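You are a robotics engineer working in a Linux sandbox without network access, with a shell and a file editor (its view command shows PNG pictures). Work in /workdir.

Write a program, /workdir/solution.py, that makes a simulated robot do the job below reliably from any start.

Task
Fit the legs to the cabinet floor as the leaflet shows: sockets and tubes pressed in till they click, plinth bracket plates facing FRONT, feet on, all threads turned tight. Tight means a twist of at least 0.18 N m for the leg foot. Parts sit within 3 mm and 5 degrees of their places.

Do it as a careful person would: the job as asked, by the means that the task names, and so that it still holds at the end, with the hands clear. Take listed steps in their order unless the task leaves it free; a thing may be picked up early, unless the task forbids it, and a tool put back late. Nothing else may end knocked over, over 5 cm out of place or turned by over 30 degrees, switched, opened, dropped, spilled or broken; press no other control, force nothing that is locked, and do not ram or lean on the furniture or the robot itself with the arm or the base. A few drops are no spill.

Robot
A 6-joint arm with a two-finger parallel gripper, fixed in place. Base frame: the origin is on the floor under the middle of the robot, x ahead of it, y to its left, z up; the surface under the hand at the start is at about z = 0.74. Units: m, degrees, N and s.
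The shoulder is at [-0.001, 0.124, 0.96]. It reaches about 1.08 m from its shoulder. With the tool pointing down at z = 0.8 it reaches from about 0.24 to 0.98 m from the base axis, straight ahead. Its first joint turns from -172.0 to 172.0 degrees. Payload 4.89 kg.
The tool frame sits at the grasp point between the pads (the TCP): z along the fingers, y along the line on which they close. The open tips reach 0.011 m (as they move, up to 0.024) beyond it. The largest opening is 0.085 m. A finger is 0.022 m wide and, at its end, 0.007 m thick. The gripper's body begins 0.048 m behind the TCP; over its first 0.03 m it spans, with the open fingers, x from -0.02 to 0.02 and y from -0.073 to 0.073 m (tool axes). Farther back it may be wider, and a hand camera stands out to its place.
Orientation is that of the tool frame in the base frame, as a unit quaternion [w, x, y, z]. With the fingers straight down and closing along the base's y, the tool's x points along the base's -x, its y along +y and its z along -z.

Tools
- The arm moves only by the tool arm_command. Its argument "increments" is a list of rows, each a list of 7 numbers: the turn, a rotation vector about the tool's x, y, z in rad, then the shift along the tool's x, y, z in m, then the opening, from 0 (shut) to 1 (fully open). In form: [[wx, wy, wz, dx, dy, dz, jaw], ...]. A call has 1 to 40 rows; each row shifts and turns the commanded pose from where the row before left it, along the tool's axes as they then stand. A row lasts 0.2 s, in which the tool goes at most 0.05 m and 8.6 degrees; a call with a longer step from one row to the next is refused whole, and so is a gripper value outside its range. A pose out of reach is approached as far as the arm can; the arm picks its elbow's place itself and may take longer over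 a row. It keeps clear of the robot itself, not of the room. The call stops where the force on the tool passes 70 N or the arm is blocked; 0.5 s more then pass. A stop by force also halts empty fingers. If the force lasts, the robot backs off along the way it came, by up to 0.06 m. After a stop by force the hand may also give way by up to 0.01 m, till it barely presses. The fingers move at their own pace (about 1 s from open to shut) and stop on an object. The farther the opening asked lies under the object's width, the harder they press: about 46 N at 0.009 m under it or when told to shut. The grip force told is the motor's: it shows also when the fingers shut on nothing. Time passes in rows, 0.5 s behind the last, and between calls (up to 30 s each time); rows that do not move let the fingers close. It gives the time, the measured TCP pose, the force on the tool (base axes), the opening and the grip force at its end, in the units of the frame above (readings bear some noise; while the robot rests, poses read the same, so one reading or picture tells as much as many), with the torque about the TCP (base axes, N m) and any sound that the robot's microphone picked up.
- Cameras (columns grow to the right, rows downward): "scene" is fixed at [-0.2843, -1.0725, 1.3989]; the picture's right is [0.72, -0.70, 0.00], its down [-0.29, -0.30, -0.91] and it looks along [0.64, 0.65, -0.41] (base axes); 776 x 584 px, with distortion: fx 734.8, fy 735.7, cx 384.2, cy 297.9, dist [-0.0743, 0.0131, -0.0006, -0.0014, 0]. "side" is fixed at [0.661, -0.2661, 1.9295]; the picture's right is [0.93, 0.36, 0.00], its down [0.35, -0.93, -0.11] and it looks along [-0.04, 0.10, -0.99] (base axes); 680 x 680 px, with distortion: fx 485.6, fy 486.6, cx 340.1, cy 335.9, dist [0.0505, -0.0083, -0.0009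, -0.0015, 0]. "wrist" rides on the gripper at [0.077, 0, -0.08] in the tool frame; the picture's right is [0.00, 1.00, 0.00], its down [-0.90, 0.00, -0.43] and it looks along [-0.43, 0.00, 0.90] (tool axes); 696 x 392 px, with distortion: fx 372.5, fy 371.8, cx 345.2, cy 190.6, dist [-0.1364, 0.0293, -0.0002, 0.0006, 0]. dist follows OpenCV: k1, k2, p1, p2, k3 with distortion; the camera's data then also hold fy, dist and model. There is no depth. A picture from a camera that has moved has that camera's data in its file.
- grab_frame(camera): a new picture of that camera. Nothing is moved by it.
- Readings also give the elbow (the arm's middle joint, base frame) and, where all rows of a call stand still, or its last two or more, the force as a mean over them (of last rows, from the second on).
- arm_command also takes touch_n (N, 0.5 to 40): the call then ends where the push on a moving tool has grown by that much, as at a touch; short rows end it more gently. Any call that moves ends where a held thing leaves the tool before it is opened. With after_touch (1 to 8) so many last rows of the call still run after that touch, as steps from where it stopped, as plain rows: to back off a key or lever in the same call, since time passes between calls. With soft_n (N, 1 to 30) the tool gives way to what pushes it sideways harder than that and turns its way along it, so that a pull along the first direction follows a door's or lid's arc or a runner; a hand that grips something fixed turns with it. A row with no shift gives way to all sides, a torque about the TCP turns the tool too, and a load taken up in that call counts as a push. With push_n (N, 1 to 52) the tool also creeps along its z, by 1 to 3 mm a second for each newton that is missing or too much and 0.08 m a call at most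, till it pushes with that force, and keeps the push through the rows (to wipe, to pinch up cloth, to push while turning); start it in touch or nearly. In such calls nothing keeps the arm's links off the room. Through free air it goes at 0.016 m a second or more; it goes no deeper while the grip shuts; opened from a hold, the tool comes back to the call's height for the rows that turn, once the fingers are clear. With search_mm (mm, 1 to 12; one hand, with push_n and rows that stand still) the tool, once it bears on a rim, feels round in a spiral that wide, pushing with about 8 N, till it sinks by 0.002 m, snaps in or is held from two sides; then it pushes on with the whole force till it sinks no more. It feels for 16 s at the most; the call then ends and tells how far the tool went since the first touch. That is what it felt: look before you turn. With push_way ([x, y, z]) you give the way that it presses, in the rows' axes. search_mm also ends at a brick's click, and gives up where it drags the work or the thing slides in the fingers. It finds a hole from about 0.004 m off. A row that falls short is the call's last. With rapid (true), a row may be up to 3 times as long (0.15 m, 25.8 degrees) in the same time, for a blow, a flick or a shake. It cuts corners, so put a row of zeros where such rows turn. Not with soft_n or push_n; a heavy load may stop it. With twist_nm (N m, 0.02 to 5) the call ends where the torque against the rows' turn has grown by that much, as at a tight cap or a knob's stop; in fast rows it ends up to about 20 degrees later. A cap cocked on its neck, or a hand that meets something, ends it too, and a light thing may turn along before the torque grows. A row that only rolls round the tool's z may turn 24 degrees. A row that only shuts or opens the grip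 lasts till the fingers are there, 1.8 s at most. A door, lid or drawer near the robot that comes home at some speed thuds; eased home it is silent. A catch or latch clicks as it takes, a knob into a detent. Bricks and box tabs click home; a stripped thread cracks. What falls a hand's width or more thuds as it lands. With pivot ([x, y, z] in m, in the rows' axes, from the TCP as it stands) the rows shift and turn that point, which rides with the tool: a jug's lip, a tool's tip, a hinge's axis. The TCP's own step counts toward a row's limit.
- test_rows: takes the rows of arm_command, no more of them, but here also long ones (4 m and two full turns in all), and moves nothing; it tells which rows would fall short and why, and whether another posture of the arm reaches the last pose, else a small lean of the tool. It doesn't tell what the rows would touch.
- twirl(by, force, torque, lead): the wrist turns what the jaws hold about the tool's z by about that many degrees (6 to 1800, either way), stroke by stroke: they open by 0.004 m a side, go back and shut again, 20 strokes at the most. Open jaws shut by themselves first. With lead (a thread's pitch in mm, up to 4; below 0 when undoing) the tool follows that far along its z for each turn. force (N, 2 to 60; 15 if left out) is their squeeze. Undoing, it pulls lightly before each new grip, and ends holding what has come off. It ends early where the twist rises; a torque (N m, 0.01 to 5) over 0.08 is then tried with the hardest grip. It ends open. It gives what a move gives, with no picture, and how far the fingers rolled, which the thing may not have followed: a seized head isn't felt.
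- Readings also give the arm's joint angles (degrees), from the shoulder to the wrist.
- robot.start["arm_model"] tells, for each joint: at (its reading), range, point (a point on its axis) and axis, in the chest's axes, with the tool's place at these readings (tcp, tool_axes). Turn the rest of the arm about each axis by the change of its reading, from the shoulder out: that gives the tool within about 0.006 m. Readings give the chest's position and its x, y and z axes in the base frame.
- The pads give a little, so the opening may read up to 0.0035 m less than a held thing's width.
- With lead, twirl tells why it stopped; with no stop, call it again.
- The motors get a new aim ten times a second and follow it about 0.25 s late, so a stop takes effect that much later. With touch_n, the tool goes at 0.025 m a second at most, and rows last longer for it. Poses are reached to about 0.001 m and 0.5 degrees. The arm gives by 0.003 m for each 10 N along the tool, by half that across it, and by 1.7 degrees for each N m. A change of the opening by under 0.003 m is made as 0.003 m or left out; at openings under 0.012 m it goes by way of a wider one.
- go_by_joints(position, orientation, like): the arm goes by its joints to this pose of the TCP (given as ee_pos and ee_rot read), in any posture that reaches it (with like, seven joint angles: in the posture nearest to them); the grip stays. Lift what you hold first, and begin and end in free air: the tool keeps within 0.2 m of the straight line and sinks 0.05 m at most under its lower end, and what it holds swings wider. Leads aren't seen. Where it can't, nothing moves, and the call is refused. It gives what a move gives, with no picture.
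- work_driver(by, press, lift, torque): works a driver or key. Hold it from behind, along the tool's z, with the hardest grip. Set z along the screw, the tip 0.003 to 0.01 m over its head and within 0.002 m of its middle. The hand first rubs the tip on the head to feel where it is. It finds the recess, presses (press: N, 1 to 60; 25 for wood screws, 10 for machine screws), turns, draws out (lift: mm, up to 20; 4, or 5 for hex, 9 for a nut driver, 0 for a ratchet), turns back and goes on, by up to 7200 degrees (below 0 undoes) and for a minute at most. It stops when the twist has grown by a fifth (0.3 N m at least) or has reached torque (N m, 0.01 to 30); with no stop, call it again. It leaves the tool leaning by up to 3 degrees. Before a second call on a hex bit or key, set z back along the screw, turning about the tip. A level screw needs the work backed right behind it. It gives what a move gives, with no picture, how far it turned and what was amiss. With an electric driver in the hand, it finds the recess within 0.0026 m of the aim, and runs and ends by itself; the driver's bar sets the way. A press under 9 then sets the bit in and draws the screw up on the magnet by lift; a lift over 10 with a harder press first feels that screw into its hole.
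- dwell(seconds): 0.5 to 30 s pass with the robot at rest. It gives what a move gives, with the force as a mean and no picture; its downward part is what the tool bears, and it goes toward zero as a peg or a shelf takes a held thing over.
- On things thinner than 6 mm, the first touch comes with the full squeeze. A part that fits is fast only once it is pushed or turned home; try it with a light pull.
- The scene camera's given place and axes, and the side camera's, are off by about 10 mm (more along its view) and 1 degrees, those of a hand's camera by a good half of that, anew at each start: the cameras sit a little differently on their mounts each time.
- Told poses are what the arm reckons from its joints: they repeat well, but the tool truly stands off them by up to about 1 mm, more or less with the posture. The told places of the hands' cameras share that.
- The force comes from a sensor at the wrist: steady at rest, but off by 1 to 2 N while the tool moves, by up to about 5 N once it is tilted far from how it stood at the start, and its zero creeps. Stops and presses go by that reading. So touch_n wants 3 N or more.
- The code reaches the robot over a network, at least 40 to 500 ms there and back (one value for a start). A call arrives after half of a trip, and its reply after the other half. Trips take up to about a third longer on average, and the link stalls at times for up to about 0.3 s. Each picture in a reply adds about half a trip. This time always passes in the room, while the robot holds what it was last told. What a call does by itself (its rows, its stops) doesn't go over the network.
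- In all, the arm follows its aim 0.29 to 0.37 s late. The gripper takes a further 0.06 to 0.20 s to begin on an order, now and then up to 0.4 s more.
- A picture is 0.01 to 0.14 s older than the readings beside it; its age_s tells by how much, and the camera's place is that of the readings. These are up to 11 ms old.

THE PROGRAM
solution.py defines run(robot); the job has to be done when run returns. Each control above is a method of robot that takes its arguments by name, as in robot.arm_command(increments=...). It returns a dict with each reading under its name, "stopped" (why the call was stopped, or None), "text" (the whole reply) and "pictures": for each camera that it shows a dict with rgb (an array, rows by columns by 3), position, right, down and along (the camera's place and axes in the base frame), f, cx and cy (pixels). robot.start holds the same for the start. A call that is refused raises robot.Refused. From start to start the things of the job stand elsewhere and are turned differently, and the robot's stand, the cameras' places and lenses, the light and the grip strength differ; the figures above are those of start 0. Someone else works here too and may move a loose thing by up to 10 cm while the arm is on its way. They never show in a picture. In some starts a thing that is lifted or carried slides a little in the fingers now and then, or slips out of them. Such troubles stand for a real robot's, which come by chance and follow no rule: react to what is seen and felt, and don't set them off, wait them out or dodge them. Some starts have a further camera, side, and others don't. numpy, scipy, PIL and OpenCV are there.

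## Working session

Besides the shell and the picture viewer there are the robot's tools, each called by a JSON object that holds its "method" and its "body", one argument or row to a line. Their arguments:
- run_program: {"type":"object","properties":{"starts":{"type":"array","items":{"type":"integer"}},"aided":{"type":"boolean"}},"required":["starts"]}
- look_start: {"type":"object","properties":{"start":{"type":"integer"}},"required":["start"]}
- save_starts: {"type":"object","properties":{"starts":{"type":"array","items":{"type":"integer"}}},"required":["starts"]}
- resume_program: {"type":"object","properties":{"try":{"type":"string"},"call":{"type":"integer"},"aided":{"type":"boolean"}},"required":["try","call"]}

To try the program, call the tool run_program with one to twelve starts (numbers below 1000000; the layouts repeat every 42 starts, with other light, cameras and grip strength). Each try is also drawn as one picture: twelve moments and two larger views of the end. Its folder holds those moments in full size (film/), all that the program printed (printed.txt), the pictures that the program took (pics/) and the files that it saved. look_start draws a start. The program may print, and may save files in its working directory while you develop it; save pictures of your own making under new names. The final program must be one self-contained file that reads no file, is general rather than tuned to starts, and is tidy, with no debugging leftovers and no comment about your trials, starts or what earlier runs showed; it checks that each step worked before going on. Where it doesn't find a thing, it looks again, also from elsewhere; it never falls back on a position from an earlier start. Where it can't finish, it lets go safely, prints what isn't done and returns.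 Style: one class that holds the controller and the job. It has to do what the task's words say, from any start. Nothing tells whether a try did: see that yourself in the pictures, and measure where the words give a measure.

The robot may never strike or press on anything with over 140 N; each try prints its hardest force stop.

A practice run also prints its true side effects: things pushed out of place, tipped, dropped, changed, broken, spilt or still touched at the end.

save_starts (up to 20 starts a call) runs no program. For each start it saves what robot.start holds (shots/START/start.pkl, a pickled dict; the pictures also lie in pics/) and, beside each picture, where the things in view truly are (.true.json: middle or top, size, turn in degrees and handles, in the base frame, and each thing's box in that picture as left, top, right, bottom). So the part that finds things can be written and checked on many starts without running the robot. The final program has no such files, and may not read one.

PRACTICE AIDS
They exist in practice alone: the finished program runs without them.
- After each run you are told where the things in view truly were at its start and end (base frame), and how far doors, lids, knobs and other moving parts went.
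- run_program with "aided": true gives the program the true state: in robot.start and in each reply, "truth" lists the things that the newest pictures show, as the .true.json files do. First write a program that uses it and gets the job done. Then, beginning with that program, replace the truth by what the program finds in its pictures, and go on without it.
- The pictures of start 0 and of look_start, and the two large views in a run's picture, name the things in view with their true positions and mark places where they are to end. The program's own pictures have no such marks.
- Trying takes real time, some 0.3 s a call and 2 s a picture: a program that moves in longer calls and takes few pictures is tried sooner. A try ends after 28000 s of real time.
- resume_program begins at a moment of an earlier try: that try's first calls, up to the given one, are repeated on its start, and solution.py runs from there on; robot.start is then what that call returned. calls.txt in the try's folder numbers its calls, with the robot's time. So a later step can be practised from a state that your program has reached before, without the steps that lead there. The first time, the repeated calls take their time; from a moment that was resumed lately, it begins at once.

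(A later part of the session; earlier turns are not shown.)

View /workdir/tmp/ends.png

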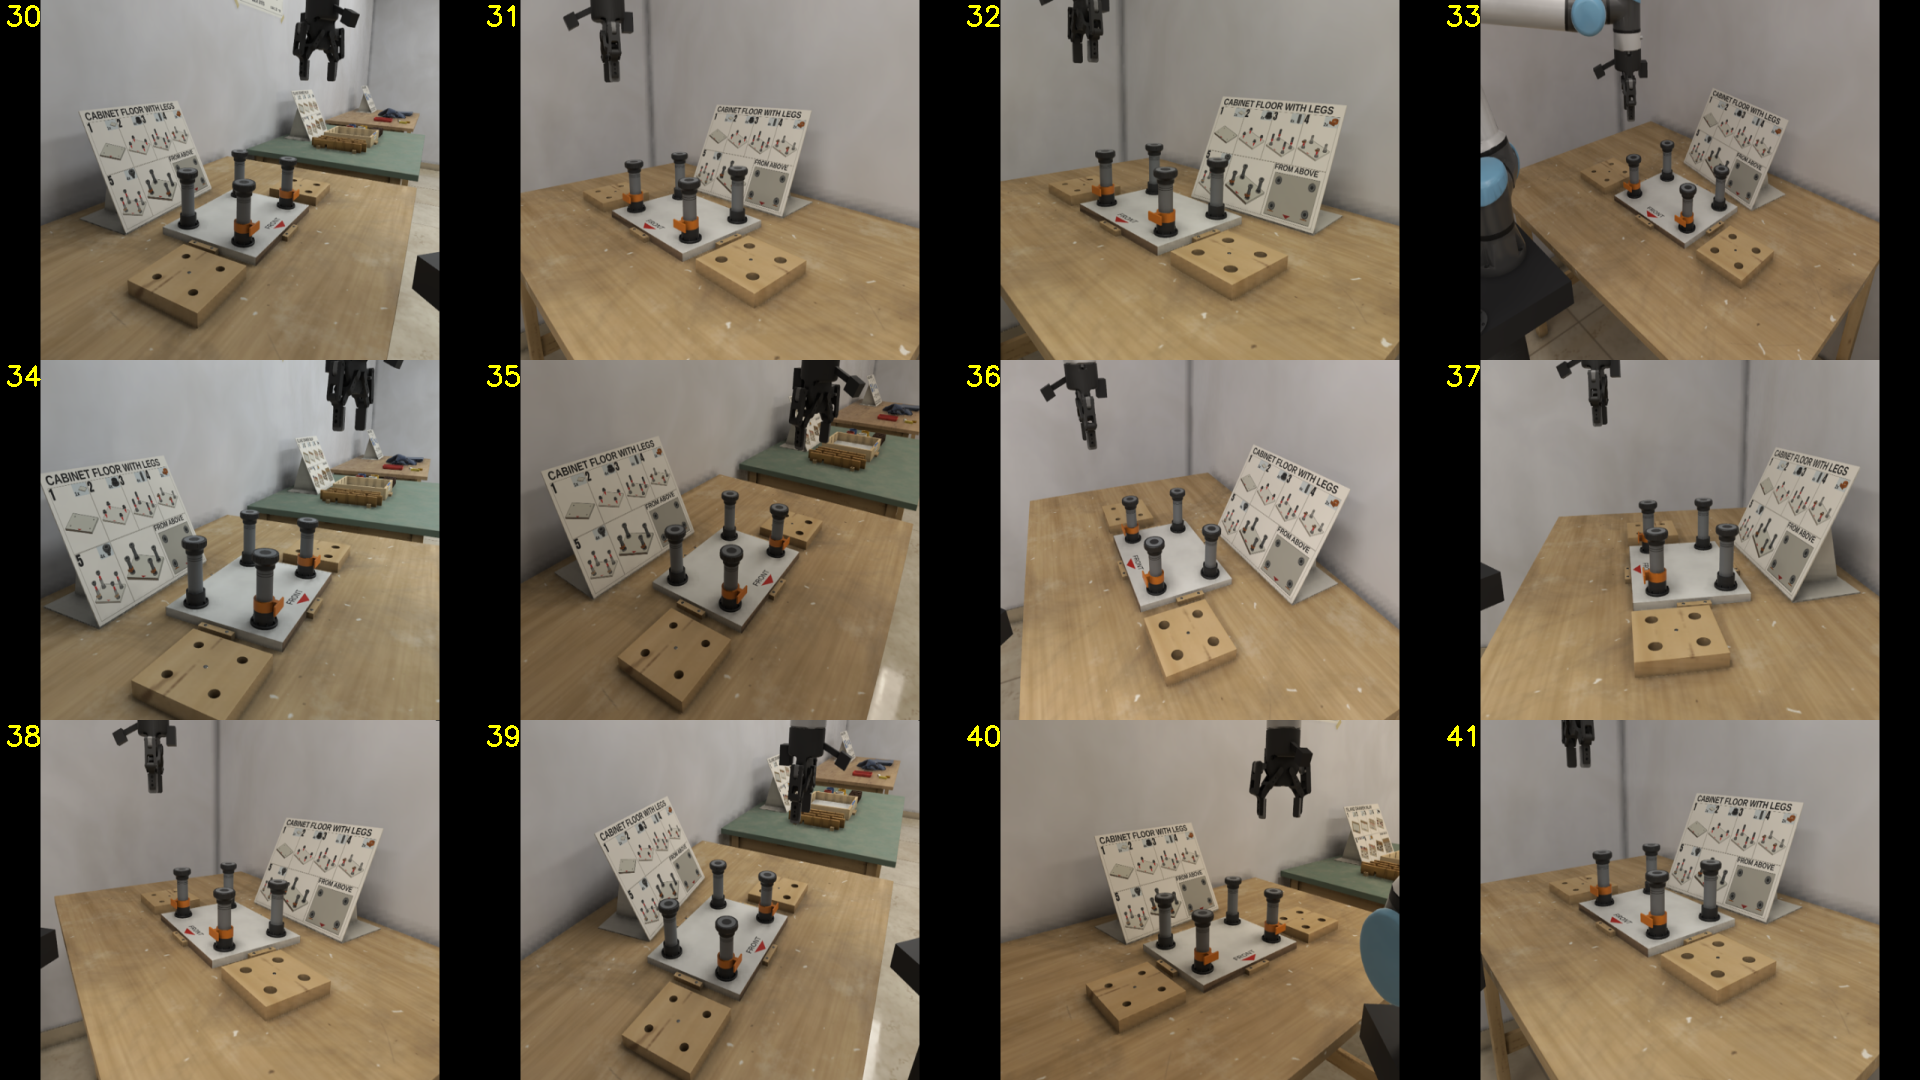

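{"method": "run_program", "body": {
  "starts": [4212,8415,12616,16819,21024,25223,29426,33611]
}}

```text
start 4212: the program ran to its end; ended at 1564 s after 615 calls; force stops 1, the hardest at 70 N; side effects: none; picture: runs/023_start4212/film.png
truly, at the start (base frame, m): plinth bracket middle [0.837, 0.321, 0.749], turned 29.0 degrees; plinth bracket middle [0.853, 0.085, 0.749], turned -19.0 degrees; leg socket middle [0.209, 0.583, 0.773], turned -45.0 degrees; leg tube middle [0.403, 0.613, 0.787], turned -45.0 degrees; leg foot middle [0.486, 0.159, 0.764], turned 6.0 degrees; leg socket middle [0.272, 0.647, 0.773], turned -45.0 degrees; leg tube middle [0.326, 0.709, 0.787], turned -59.0 degrees; leg foot middle [0.904, 0.378, 0.764], turned -119.0 degrees; leg socket middle [0.272, 0.52, 0.773], turned -45.0 degrees; leg tube middle [0.46, 0.696, 0.787], turned -30.0 degrees; leg foot middle [0.627, 0.056, 0.764], turned 3.0 degrees; leg socket middle [0.336, 0.583, 0.773], turned -45.0 degrees; leg tube middle [0.402, 0.787, 0.757], turned 171.0 degrees; leg foot middle [0.756, 0.01, 0.764], turned 177.0 degrees; cabinet floor middle [0.541, 0.4, 0.749], turned -45.0 degrees; leaflet middle [0.761, 0.634, 0.873], turned -42.0 degrees
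truly, at the end (base frame, m): plinth bracket middle [0.574, 0.242, 0.794], turned -45.0 degrees; plinth bracket middle [0.383, 0.435, 0.794], turned -47.0 degrees; leg socket middle [0.699, 0.366, 0.765], turned -49.0 degrees; leg tube middle [0.388, 0.438, 0.811], turned -51.0 degrees; leg foot middle [0.509, 0.558, 0.86], turned 21.0 degrees; leg socket middle [0.578, 0.247, 0.765], turned -39.0 degrees; leg tube middle [0.509, 0.558, 0.811], turned -60.0 degrees; leg foot middle [0.578, 0.246, 0.86], turned -111.0 degrees; leg socket middle [0.388, 0.438, 0.765], turned -45.0 degrees; leg tube middle [0.699, 0.366, 0.811], turned -34.0 degrees; leg foot middle [0.699, 0.366, 0.86], turned 6.0 degrees; leg socket middle [0.509, 0.558, 0.765], turned -42.0 degrees; leg tube middle [0.578, 0.246, 0.811], turned 18.0 degrees; leg foot middle [0.388, 0.438, 0.86], turned -176.0 degrees; cabinet floor middle [0.54, 0.399, 0.749], turned -45.0 degrees
All four legs are fitted.

start 8415: the program ran to its end; ended at 1655 s after 632 calls; force stops 0; side effects: none; picture: runs/023_start8415/film.png
truly, at the start (base frame, m): plinth bracket middle [0.748, -0.478, 0.749], turned -45.0 degrees; plinth bracket middle [0.765, -0.584, 0.749], turned -47.0 degrees; leg socket middle [0.56, 0.165, 0.773], turned -90.0 degrees; leg tube middle [0.76, 0.061, 0.757], turned 146.0 degrees; leg foot middle [0.571, -0.663, 0.764], turned 146.0 degrees; leg socket middle [0.65, 0.165, 0.773], turned -90.0 degrees; leg tube middle [0.754, 0.167, 0.757], turned -73.0 degrees; leg foot middle [0.472, -0.288, 0.764], turned -16.0 degrees; leg socket middle [0.56, 0.075, 0.773], turned -90.0 degrees; leg tube middle [0.881, 0.06, 0.787], turned -76.0 degrees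; leg foot middle [0.461, -0.598, 0.764], turned 46.0 degrees; leg socket middle [0.65, 0.075, 0.773], turned -90.0 degrees; leg tube middle [0.885, 0.163, 0.787], turned -67.0 degrees; leg foot middle [0.674, -0.666, 0.764], turned 150.0 degrees; cabinet floor middle [0.665, -0.2, 0.749], turned -90.0 degrees
truly, at the end (base frame, m): plinth bracket middle [0.578, -0.065, 0.794], turned -90.0 degrees; plinth bracket middle [0.579, -0.335, 0.794], turned -90.0 degrees; leg socket middle [0.585, -0.335, 0.765], turned -92.0 degrees; leg tube middle [0.585, -0.335, 0.811], turned 123.0 degrees; leg foot middle [0.754, -0.065, 0.86], turned 150.0 degrees; leg socket middle [0.754, -0.065, 0.765], turned -91.0 degrees; leg tube middle [0.584, -0.065, 0.811], turned 153.0 degrees; leg foot middle [0.584, -0.065, 0.86], turned -18.0 degrees; leg socket middle [0.584, -0.065, 0.766], turned -101.0 degrees; leg tube middle [0.755, -0.335, 0.811], turned -81.0 degrees; leg foot middle [0.755, -0.335, 0.86], turned 48.0 degrees; leg socket middle [0.755, -0.335, 0.765], turned -98.0 degrees; leg tube middle [0.754, -0.065, 0.811], turned -74.0 degrees; leg foot middle [0.585, -0.335, 0.86], turned 153.0 degrees; cabinet floor middle [0.664, -0.2, 0.749], turned -90.0 degrees
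All four legs are fitted.

start 12616: the program ran to its end; ended at 1882 s after 711 calls; force stops 0; side effects: none; picture: runs/023_start12616/film.png
truly, at the start (base frame, m): plinth bracket middle [0.751, 0.529, 0.749], turned 15.0 degrees; plinth bracket middle [0.861, 0.458, 0.749], turned 2.0 degrees; leg socket middle [0.138, 0.725, 0.773], turned -45.0 degrees; leg tube middle [0.313, 0.774, 0.787], turned -69.0 degrees; leg foot middle [0.618, 0.119, 0.764], turned 51.0 degrees; leg socket middle [0.202, 0.788, 0.773], turned -45.0 degrees; leg tube middle [0.248, 0.847, 0.787], turned -42.0 degrees; leg foot middle [0.654, 0.336, 0.768], turned -45.0 degrees; leg socket middle [0.202, 0.661, 0.773], turned -45.0 degrees; leg tube middle [0.463, 0.807, 0.787], turned -34.0 degrees; leg foot middle [0.419, 0.207, 0.764], turned 167.0 degrees; leg socket middle [0.265, 0.725, 0.773], turned -45.0 degrees; leg tube middle [0.362, 0.811, 0.787], turned -50.0 degrees; leg foot middle [0.337, 0.361, 0.764], turned -35.0 degrees
truly, at the end (base frame, m): plinth bracket middle [0.313, 0.575, 0.794], turned -42.0 degrees; plinth bracket middle [0.506, 0.385, 0.794], turned -45.0 degrees; leg socket middle [0.318, 0.58, 0.765], turned -43.0 degrees; leg tube middle [0.318, 0.58, 0.811], turned -176.0 degrees; leg foot middle [0.63, 0.51, 0.86], turned 64.0 degrees; leg socket middle [0.438, 0.7, 0.765], turned -58.0 degrees; leg tube middle [0.438, 0.7, 0.811], turned -49.0 degrees; leg foot middle [0.51, 0.389, 0.86], turned -38.0 degrees; leg socket middle [0.63, 0.51, 0.765], turned -43.0 degrees; leg tube middle [0.51, 0.389, 0.811], turned -28.0 degrees; leg foot middle [0.318, 0.58, 0.86], turned 179.0 degrees; leg socket middle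 [0.51, 0.389, 0.766], turned -44.0 degrees; leg tube middle [0.63, 0.51, 0.811], turned -52.0 degrees; leg foot middle [0.438, 0.7, 0.86], turned -27.0 degrees; cabinet floor middle [0.47, 0.541, 0.749], turned -45.0 degrees
front left tube: the tube slipped out of the grip
All four legs are fitted.

start 16819: the program ran to its end; ended at 1566 s after 602 calls; force stops 0; side effects: none; picture: runs/023_start16819/film.png
truly, at the start (base frame, m): plinth bracket middle [0.711, 0.436, 0.749], turned -131.0 degrees; plinth bracket middle [0.856, 0.356, 0.749], turned 133.0 degrees; leg socket middle [0.138, 0.725, 0.773], turned -45.0 degrees; leg tube middle [0.449, 0.818, 0.787], turned -40.0 degrees; leg foot middle [0.837, 0.22, 0.764], turned 118.0 degrees; leg socket middle [0.202, 0.788, 0.773], turned -45.0 degrees; leg tube middle [0.338, 0.789, 0.787], turned -19.0 degrees; leg foot middle [0.585, 0.182, 0.764], turned -21.0 degrees; leg socket middle [0.202, 0.661, 0.773], turned -45.0 degrees; leg tube middle [0.441, 0.9, 0.787], turned -11.0 degrees; leg foot middle [0.682, 0.136, 0.764], turned -95.0 degrees; leg socket middle [0.265, 0.725, 0.773], turned -45.0 degrees; leg tube middle [0.372, 0.876, 0.787], turned -55.0 degrees; leg foot middle [0.335, 0.306, 0.764], turned 17.0 degrees; cabinet floor middle [0.47, 0.541, 0.749], turned -45.0 degrees
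truly, at the end (base frame, m): plinth bracket middle [0.505, 0.384, 0.794], turned -45.0 degrees; plinth bracket middle [0.314, 0.573, 0.794], turned -43.0 degrees; leg socket middle [0.318, 0.579, 0.765], turned -46.0 degrees; leg tube middle [0.629, 0.508, 0.811], turned -39.0 degrees; leg foot middle [0.438, 0.699, 0.86], turned 128.0 degrees; leg socket middle [0.629, 0.508, 0.765], turned -38.0 degrees; leg tube middle [0.438, 0.699, 0.811], turned -28.0 degrees; leg foot middle [0.509, 0.388, 0.86], turned -17.0 degrees; leg socket middle [0.438, 0.699, 0.765], turned -53.0 degrees; leg tube middle [0.509, 0.388, 0.811], turned -9.0 degrees; leg foot middle [0.318, 0.579, 0.86], turned -88.0 degrees; leg socket middle [0.509, 0.388, 0.765], turned -42.0 degrees; leg tube middle [0.318, 0.579, 0.811], turned -56.0 degrees; leg foot middle [0.629, 0.508, 0.86], turned 25.0 degrees; cabinet floor middle [0.47, 0.54, 0.749], turned -45.0 degrees
All four legs are fitted.

start 21024: the program ran to its end; ended at 1782 s after 652 calls; force stops 1, the hardest at 70 N; side effects: none; picture: runs/023_start21024/film.png
truly, at the start (base frame, m): plinth bracket middle [0.82, -0.441, 0.749], turned 51.0 degrees; plinth bracket middle [0.671, -0.586, 0.749], turned 17.0 degrees; leg socket middle [0.56, 0.265, 0.773], turned -90.0 degrees; leg tube middle [0.73, 0.176, 0.757], turned -73.0 degrees; leg foot middle [0.367, -0.367, 0.764], turned 156.0 degrees; leg socket middle [0.65, 0.265, 0.773], turned -90.0 degrees; leg tube middle [0.744, 0.274, 0.787], turned -107.0 degrees; leg foot middle [0.532, -0.527, 0.764], turned 8.0 degrees; leg socket middle [0.56, 0.175, 0.773], turned -90.0 degrees; leg tube middle [0.95, 0.139, 0.757], turned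 136.0 degrees; leg foot middle [0.473, -0.333, 0.764], turned -44.0 degrees; leg socket middle [0.65, 0.175, 0.773], turned -90.0 degrees; leg tube middle [0.822, 0.134, 0.787], turned -71.0 degrees; leg foot middle [0.651, -0.466, 0.768], turned -32.0 degrees
truly, at the end (base frame, m): plinth bracket middle [0.579, 0.035, 0.794], turned -89.0 degrees; plinth bracket middle [0.578, -0.234, 0.794], turned -90.0 degrees; leg socket middle [0.755, 0.035, 0.765], turned -95.0 degrees; leg tube middle [0.584, -0.234, 0.811], turned 120.0 degrees; leg foot middle [0.584, -0.234, 0.86], turned 166.0 degrees; leg socket middle [0.584, -0.234, 0.766], turned -93.0 degrees; leg tube middle [0.755, 0.035, 0.811], turned -114.0 degrees; leg foot middle [0.754, -0.235, 0.86], turned 20.0 degrees; leg socket middle [0.585, 0.036, 0.765], turned -81.0 degrees; leg tube middle [0.585, 0.036, 0.811], turned -5.0 degrees; leg foot middle [0.755, 0.035, 0.86], turned -40.0 degrees; leg socket middle [0.754, -0.235, 0.765], turned -95.0 degrees; leg tube middle [0.754, -0.235, 0.811], turned -63.0 degrees; leg foot middle [0.585, 0.036, 0.86], turned -23.0 degrees; cabinet floor middle [0.665, -0.099, 0.749], turned -90.0 degrees
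front left bracket: the fingers missed the part
All four legs are fitted.

start 25223: the program ran to its end; ended at 2070 s after 691 calls; force stops 1, the hardest at 70 N; side effects: none; picture: runs/023_start25223/film.png
truly, at the start (base frame, m): plinth bracket middle [0.89, 0.142, 0.749], turned -58.0 degrees; plinth bracket middle [0.997, 0.194, 0.749], turned -83.0 degrees; leg socket middle [0.279, 0.513, 0.773], turned -45.0 degrees; leg tube middle [0.465, 0.586, 0.757], turned -122.0 degrees; leg foot middle [0.923, 0.298, 0.764], turned 142.0 degrees; leg socket middle [0.343, 0.576, 0.773], turned -45.0 degrees; leg tube middle [0.396, 0.654, 0.757], turned -43.0 degrees; leg foot middle [0.558, 0.097, 0.764], turned 145.0 degrees; leg socket middle [0.343, 0.449, 0.773], turned -45.0 degrees; leg tube middle [0.523, 0.643, 0.757], turned -33.0 degrees; leg foot middle [0.763, -0.059, 0.764], turned 151.0 degrees; leg socket middle [0.407, 0.513, 0.773], turned -45.0 degrees; leg tube middle [0.588, 0.75, 0.757], turned -177.0 degrees; leg foot middle [0.898, -0.018, 0.759], turned -163.0 degrees; cabinet floor middle [0.612, 0.329, 0.749], turned -45.0 degrees
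truly, at the end (base frame, m): plinth bracket middle [0.457, 0.362, 0.794], turned -44.0 degrees; plinth bracket middle [0.647, 0.172, 0.794], turned -43.0 degrees; leg socket middle [0.46, 0.366, 0.765], turned -42.0 degrees; leg tube middle [0.46, 0.366, 0.811], turned -152.0 degrees; leg foot middle [0.771, 0.297, 0.86], turned 149.0 degrees; leg socket middle [0.771, 0.297, 0.765], turned -52.0 degrees; leg tube middle [0.771, 0.297, 0.811], turned -162.0 degrees; leg foot middle [0.579, 0.487, 0.86], turned 146.0 degrees; leg socket middle [0.651, 0.176, 0.765], turned -39.0 degrees; leg tube middle [0.651, 0.176, 0.811], turned 25.0 degrees; leg foot middle [0.651, 0.176, 0.86], turned 158.0 degrees; leg socket middle [0.579, 0.487, 0.765], turned -61.0 degrees; leg tube middle [0.579, 0.487, 0.811], turned -154.0 degrees; leg foot middle [0.46, 0.366, 0.86], turned -101.0 degrees; cabinet floor middle [0.612, 0.328, 0.749], turned -45.0 degrees
front right tube: the tube slipped out of the grip
All four legs are fitted.

start 29426: the program ran to its end; ended at 1775 s after 656 calls; force stops 0; side effects: none; picture: runs/023_start29426/film.png
truly, at the start (base frame, m): plinth bracket middle [0.82, 0.43, 0.749], turned 20.0 degrees; plinth bracket middle [0.791, 0.27, 0.749], turned -104.0 degrees; leg socket middle [0.173, 0.619, 0.773], turned -45.0 degrees; leg tube middle [0.441, 0.676, 0.787], turned -43.0 degrees; leg foot middle [0.6, 0.094, 0.759], turned 176.0 degrees; leg socket middle [0.237, 0.682, 0.773], turned -45.0 degrees; leg tube middle [0.304, 0.762, 0.757], turned 102.0 degrees; leg foot middle [0.689, 0.23, 0.768], turned -45.0 degrees; leg socket middle [0.237, 0.555, 0.773], turned -45.0 degrees; leg tube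 middle [0.358, 0.675, 0.787], turned -45.0 degrees; leg foot middle [0.689, 0.103, 0.768], turned -45.0 degrees; leg socket middle [0.301, 0.619, 0.773], turned -45.0 degrees; leg tube middle [0.363, 0.867, 0.757], turned -112.0 degrees; leg foot middle [0.794, 0.097, 0.764], turned -91.0 degrees
truly, at the end (base frame, m): plinth bracket middle [0.54, 0.279, 0.794], turned -46.0 degrees; plinth bracket middle [0.35, 0.47, 0.794], turned -46.0 degrees; leg socket middle [0.544, 0.283, 0.765], turned -45.0 degrees; leg tube middle [0.474, 0.594, 0.811], turned -43.0 degrees; leg foot middle [0.544, 0.283, 0.86], turned -119.0 degrees; leg socket middle [0.354, 0.474, 0.765], turned -49.0 degrees; leg tube middle [0.544, 0.283, 0.811], turned -144.0 degrees; leg foot middle [0.665, 0.403, 0.86], turned -31.0 degrees; leg socket middle [0.474, 0.594, 0.765], turned -43.0 degrees; leg tube middle [0.665, 0.403, 0.811], turned -42.0 degrees; leg foot middle [0.474, 0.594, 0.86], turned -27.0 degrees; leg socket middle [0.665, 0.403, 0.766], turned -40.0 degrees; leg tube middle [0.354, 0.474, 0.811], turned 22.0 degrees; leg foot middle [0.354, 0.474, 0.86], turned -86.0 degrees; cabinet floor middle [0.506, 0.435, 0.749], turned -45.0 degrees
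front right bracket: the fingers met something on their way to a part
All four legs are fitted.

start 33611: the program ran to its end; ended at 1624 s after 615 calls; force stops 0; side effects: none; picture: runs/023_start33611/film.png
truly, at the start (base frame, m): plinth bracket middle [0.839, 0.349, 0.749], turned 33.0 degrees; plinth bracket middle [0.825, 0.226, 0.749], turned -50.0 degrees; leg socket middle [0.209, 0.583, 0.773], turned -45.0 degrees; leg tube middle [0.423, 0.617, 0.787], turned -51.0 degrees; leg foot middle [0.986, 0.232, 0.764], turned -5.0 degrees; leg socket middle [0.272, 0.647, 0.773], turned -45.0 degrees; leg tube middle [0.351, 0.715, 0.787], turned -67.0 degrees; leg foot middle [0.806, 0.021, 0.764], turned 165.0 degrees; leg socket middle [0.272, 0.52, 0.773], turned -45.0 degrees; leg tube middle [0.47, 0.74, 0.757], turned 33.0 degrees; leg foot middle [0.643, 0.045, 0.764], turned -79.0 degrees; leg socket middle [0.336, 0.583, 0.773], turned -45.0 degrees; leg tube middle [0.432, 0.8, 0.787], turned -41.0 degrees; leg foot middle [0.92, 0.376, 0.764], turned -122.0 degrees
truly, at the end (base frame, m): plinth bracket middle [0.575, 0.242, 0.794], turned -44.0 degrees; plinth bracket middle [0.384, 0.434, 0.794], turned -45.0 degrees; leg socket middle [0.508, 0.558, 0.765], turned -49.0 degrees; leg tube middle [0.699, 0.367, 0.811], turned -55.0 degrees; leg foot middle [0.388, 0.437, 0.86], turned 3.0 degrees; leg socket middle [0.58, 0.247, 0.765], turned -45.0 degrees; leg tube middle [0.508, 0.558, 0.811], turned -70.0 degrees; leg foot middle [0.508, 0.558, 0.86], turned 166.0 degrees; leg socket middle [0.699, 0.367, 0.765], turned -48.0 degrees; leg tube middle [0.58, 0.247, 0.811], turned 179.0 degrees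; leg foot middle [0.699, 0.367, 0.86], turned -78.0 degrees; leg socket middle [0.388, 0.437, 0.765], turned -39.0 degrees; leg tube middle [0.388, 0.437, 0.811], turned -46.0 degrees; leg foot middle [0.58, 0.247, 0.86], turned -119.0 degrees; cabinet floor middle [0.54, 0.399, 0.749], turned -45.0 degrees
All four legs are fitted.
```

```bash
cd /workdir && python - <<'E'
import cv2,glob,numpy as np
ims=[]
for d in sorted(glob.glob('runs/023_start*')):
    f=sorted(glob.glob(d+'/film/*.png'))[-1]
    im=cv2.resize(cv2.imread(f),(480,360),interpolation=cv2.INTER_AREA)
    cv2.putText(im,d.split('start')[1],(5,25),0,.9,(0,255,255),2); ims.append(im)
cv2.imwrite('tmp/ends2.png',np.vstack([np.hstack(ims[i:i+4]) for i in range(0,8,4)]))
E
cmp solution.py runs/023_start33611/solution.py && cmp solution.py runs/021_start30/solution.py && echo same; cat runs/02[123]_*/printed.txt | sed 's/^[^:]*: //' | sort | uniq -c; grep -c 'truth\|pickle\|open(' solution.py
```

```text
same
     20 All four legs are fitted.
      2 the bracket slipped out of the grip
      1 the fingers met something on their way to a part
      2 the fingers missed the part
      5 the tube slipped out of the grip
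0
```

View /workdir/tmp/ends2.png

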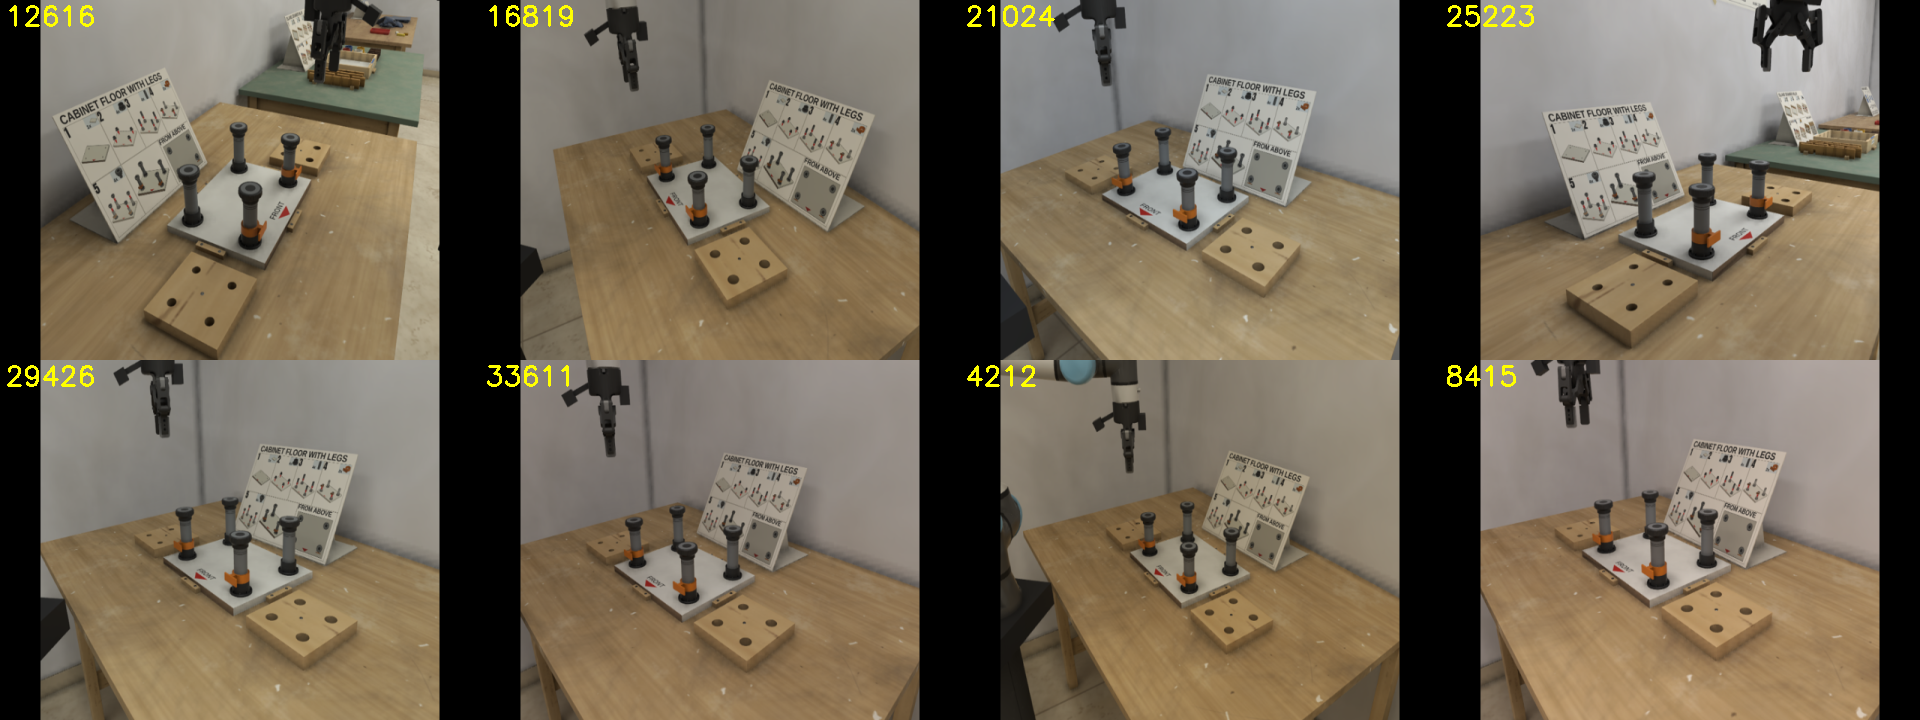

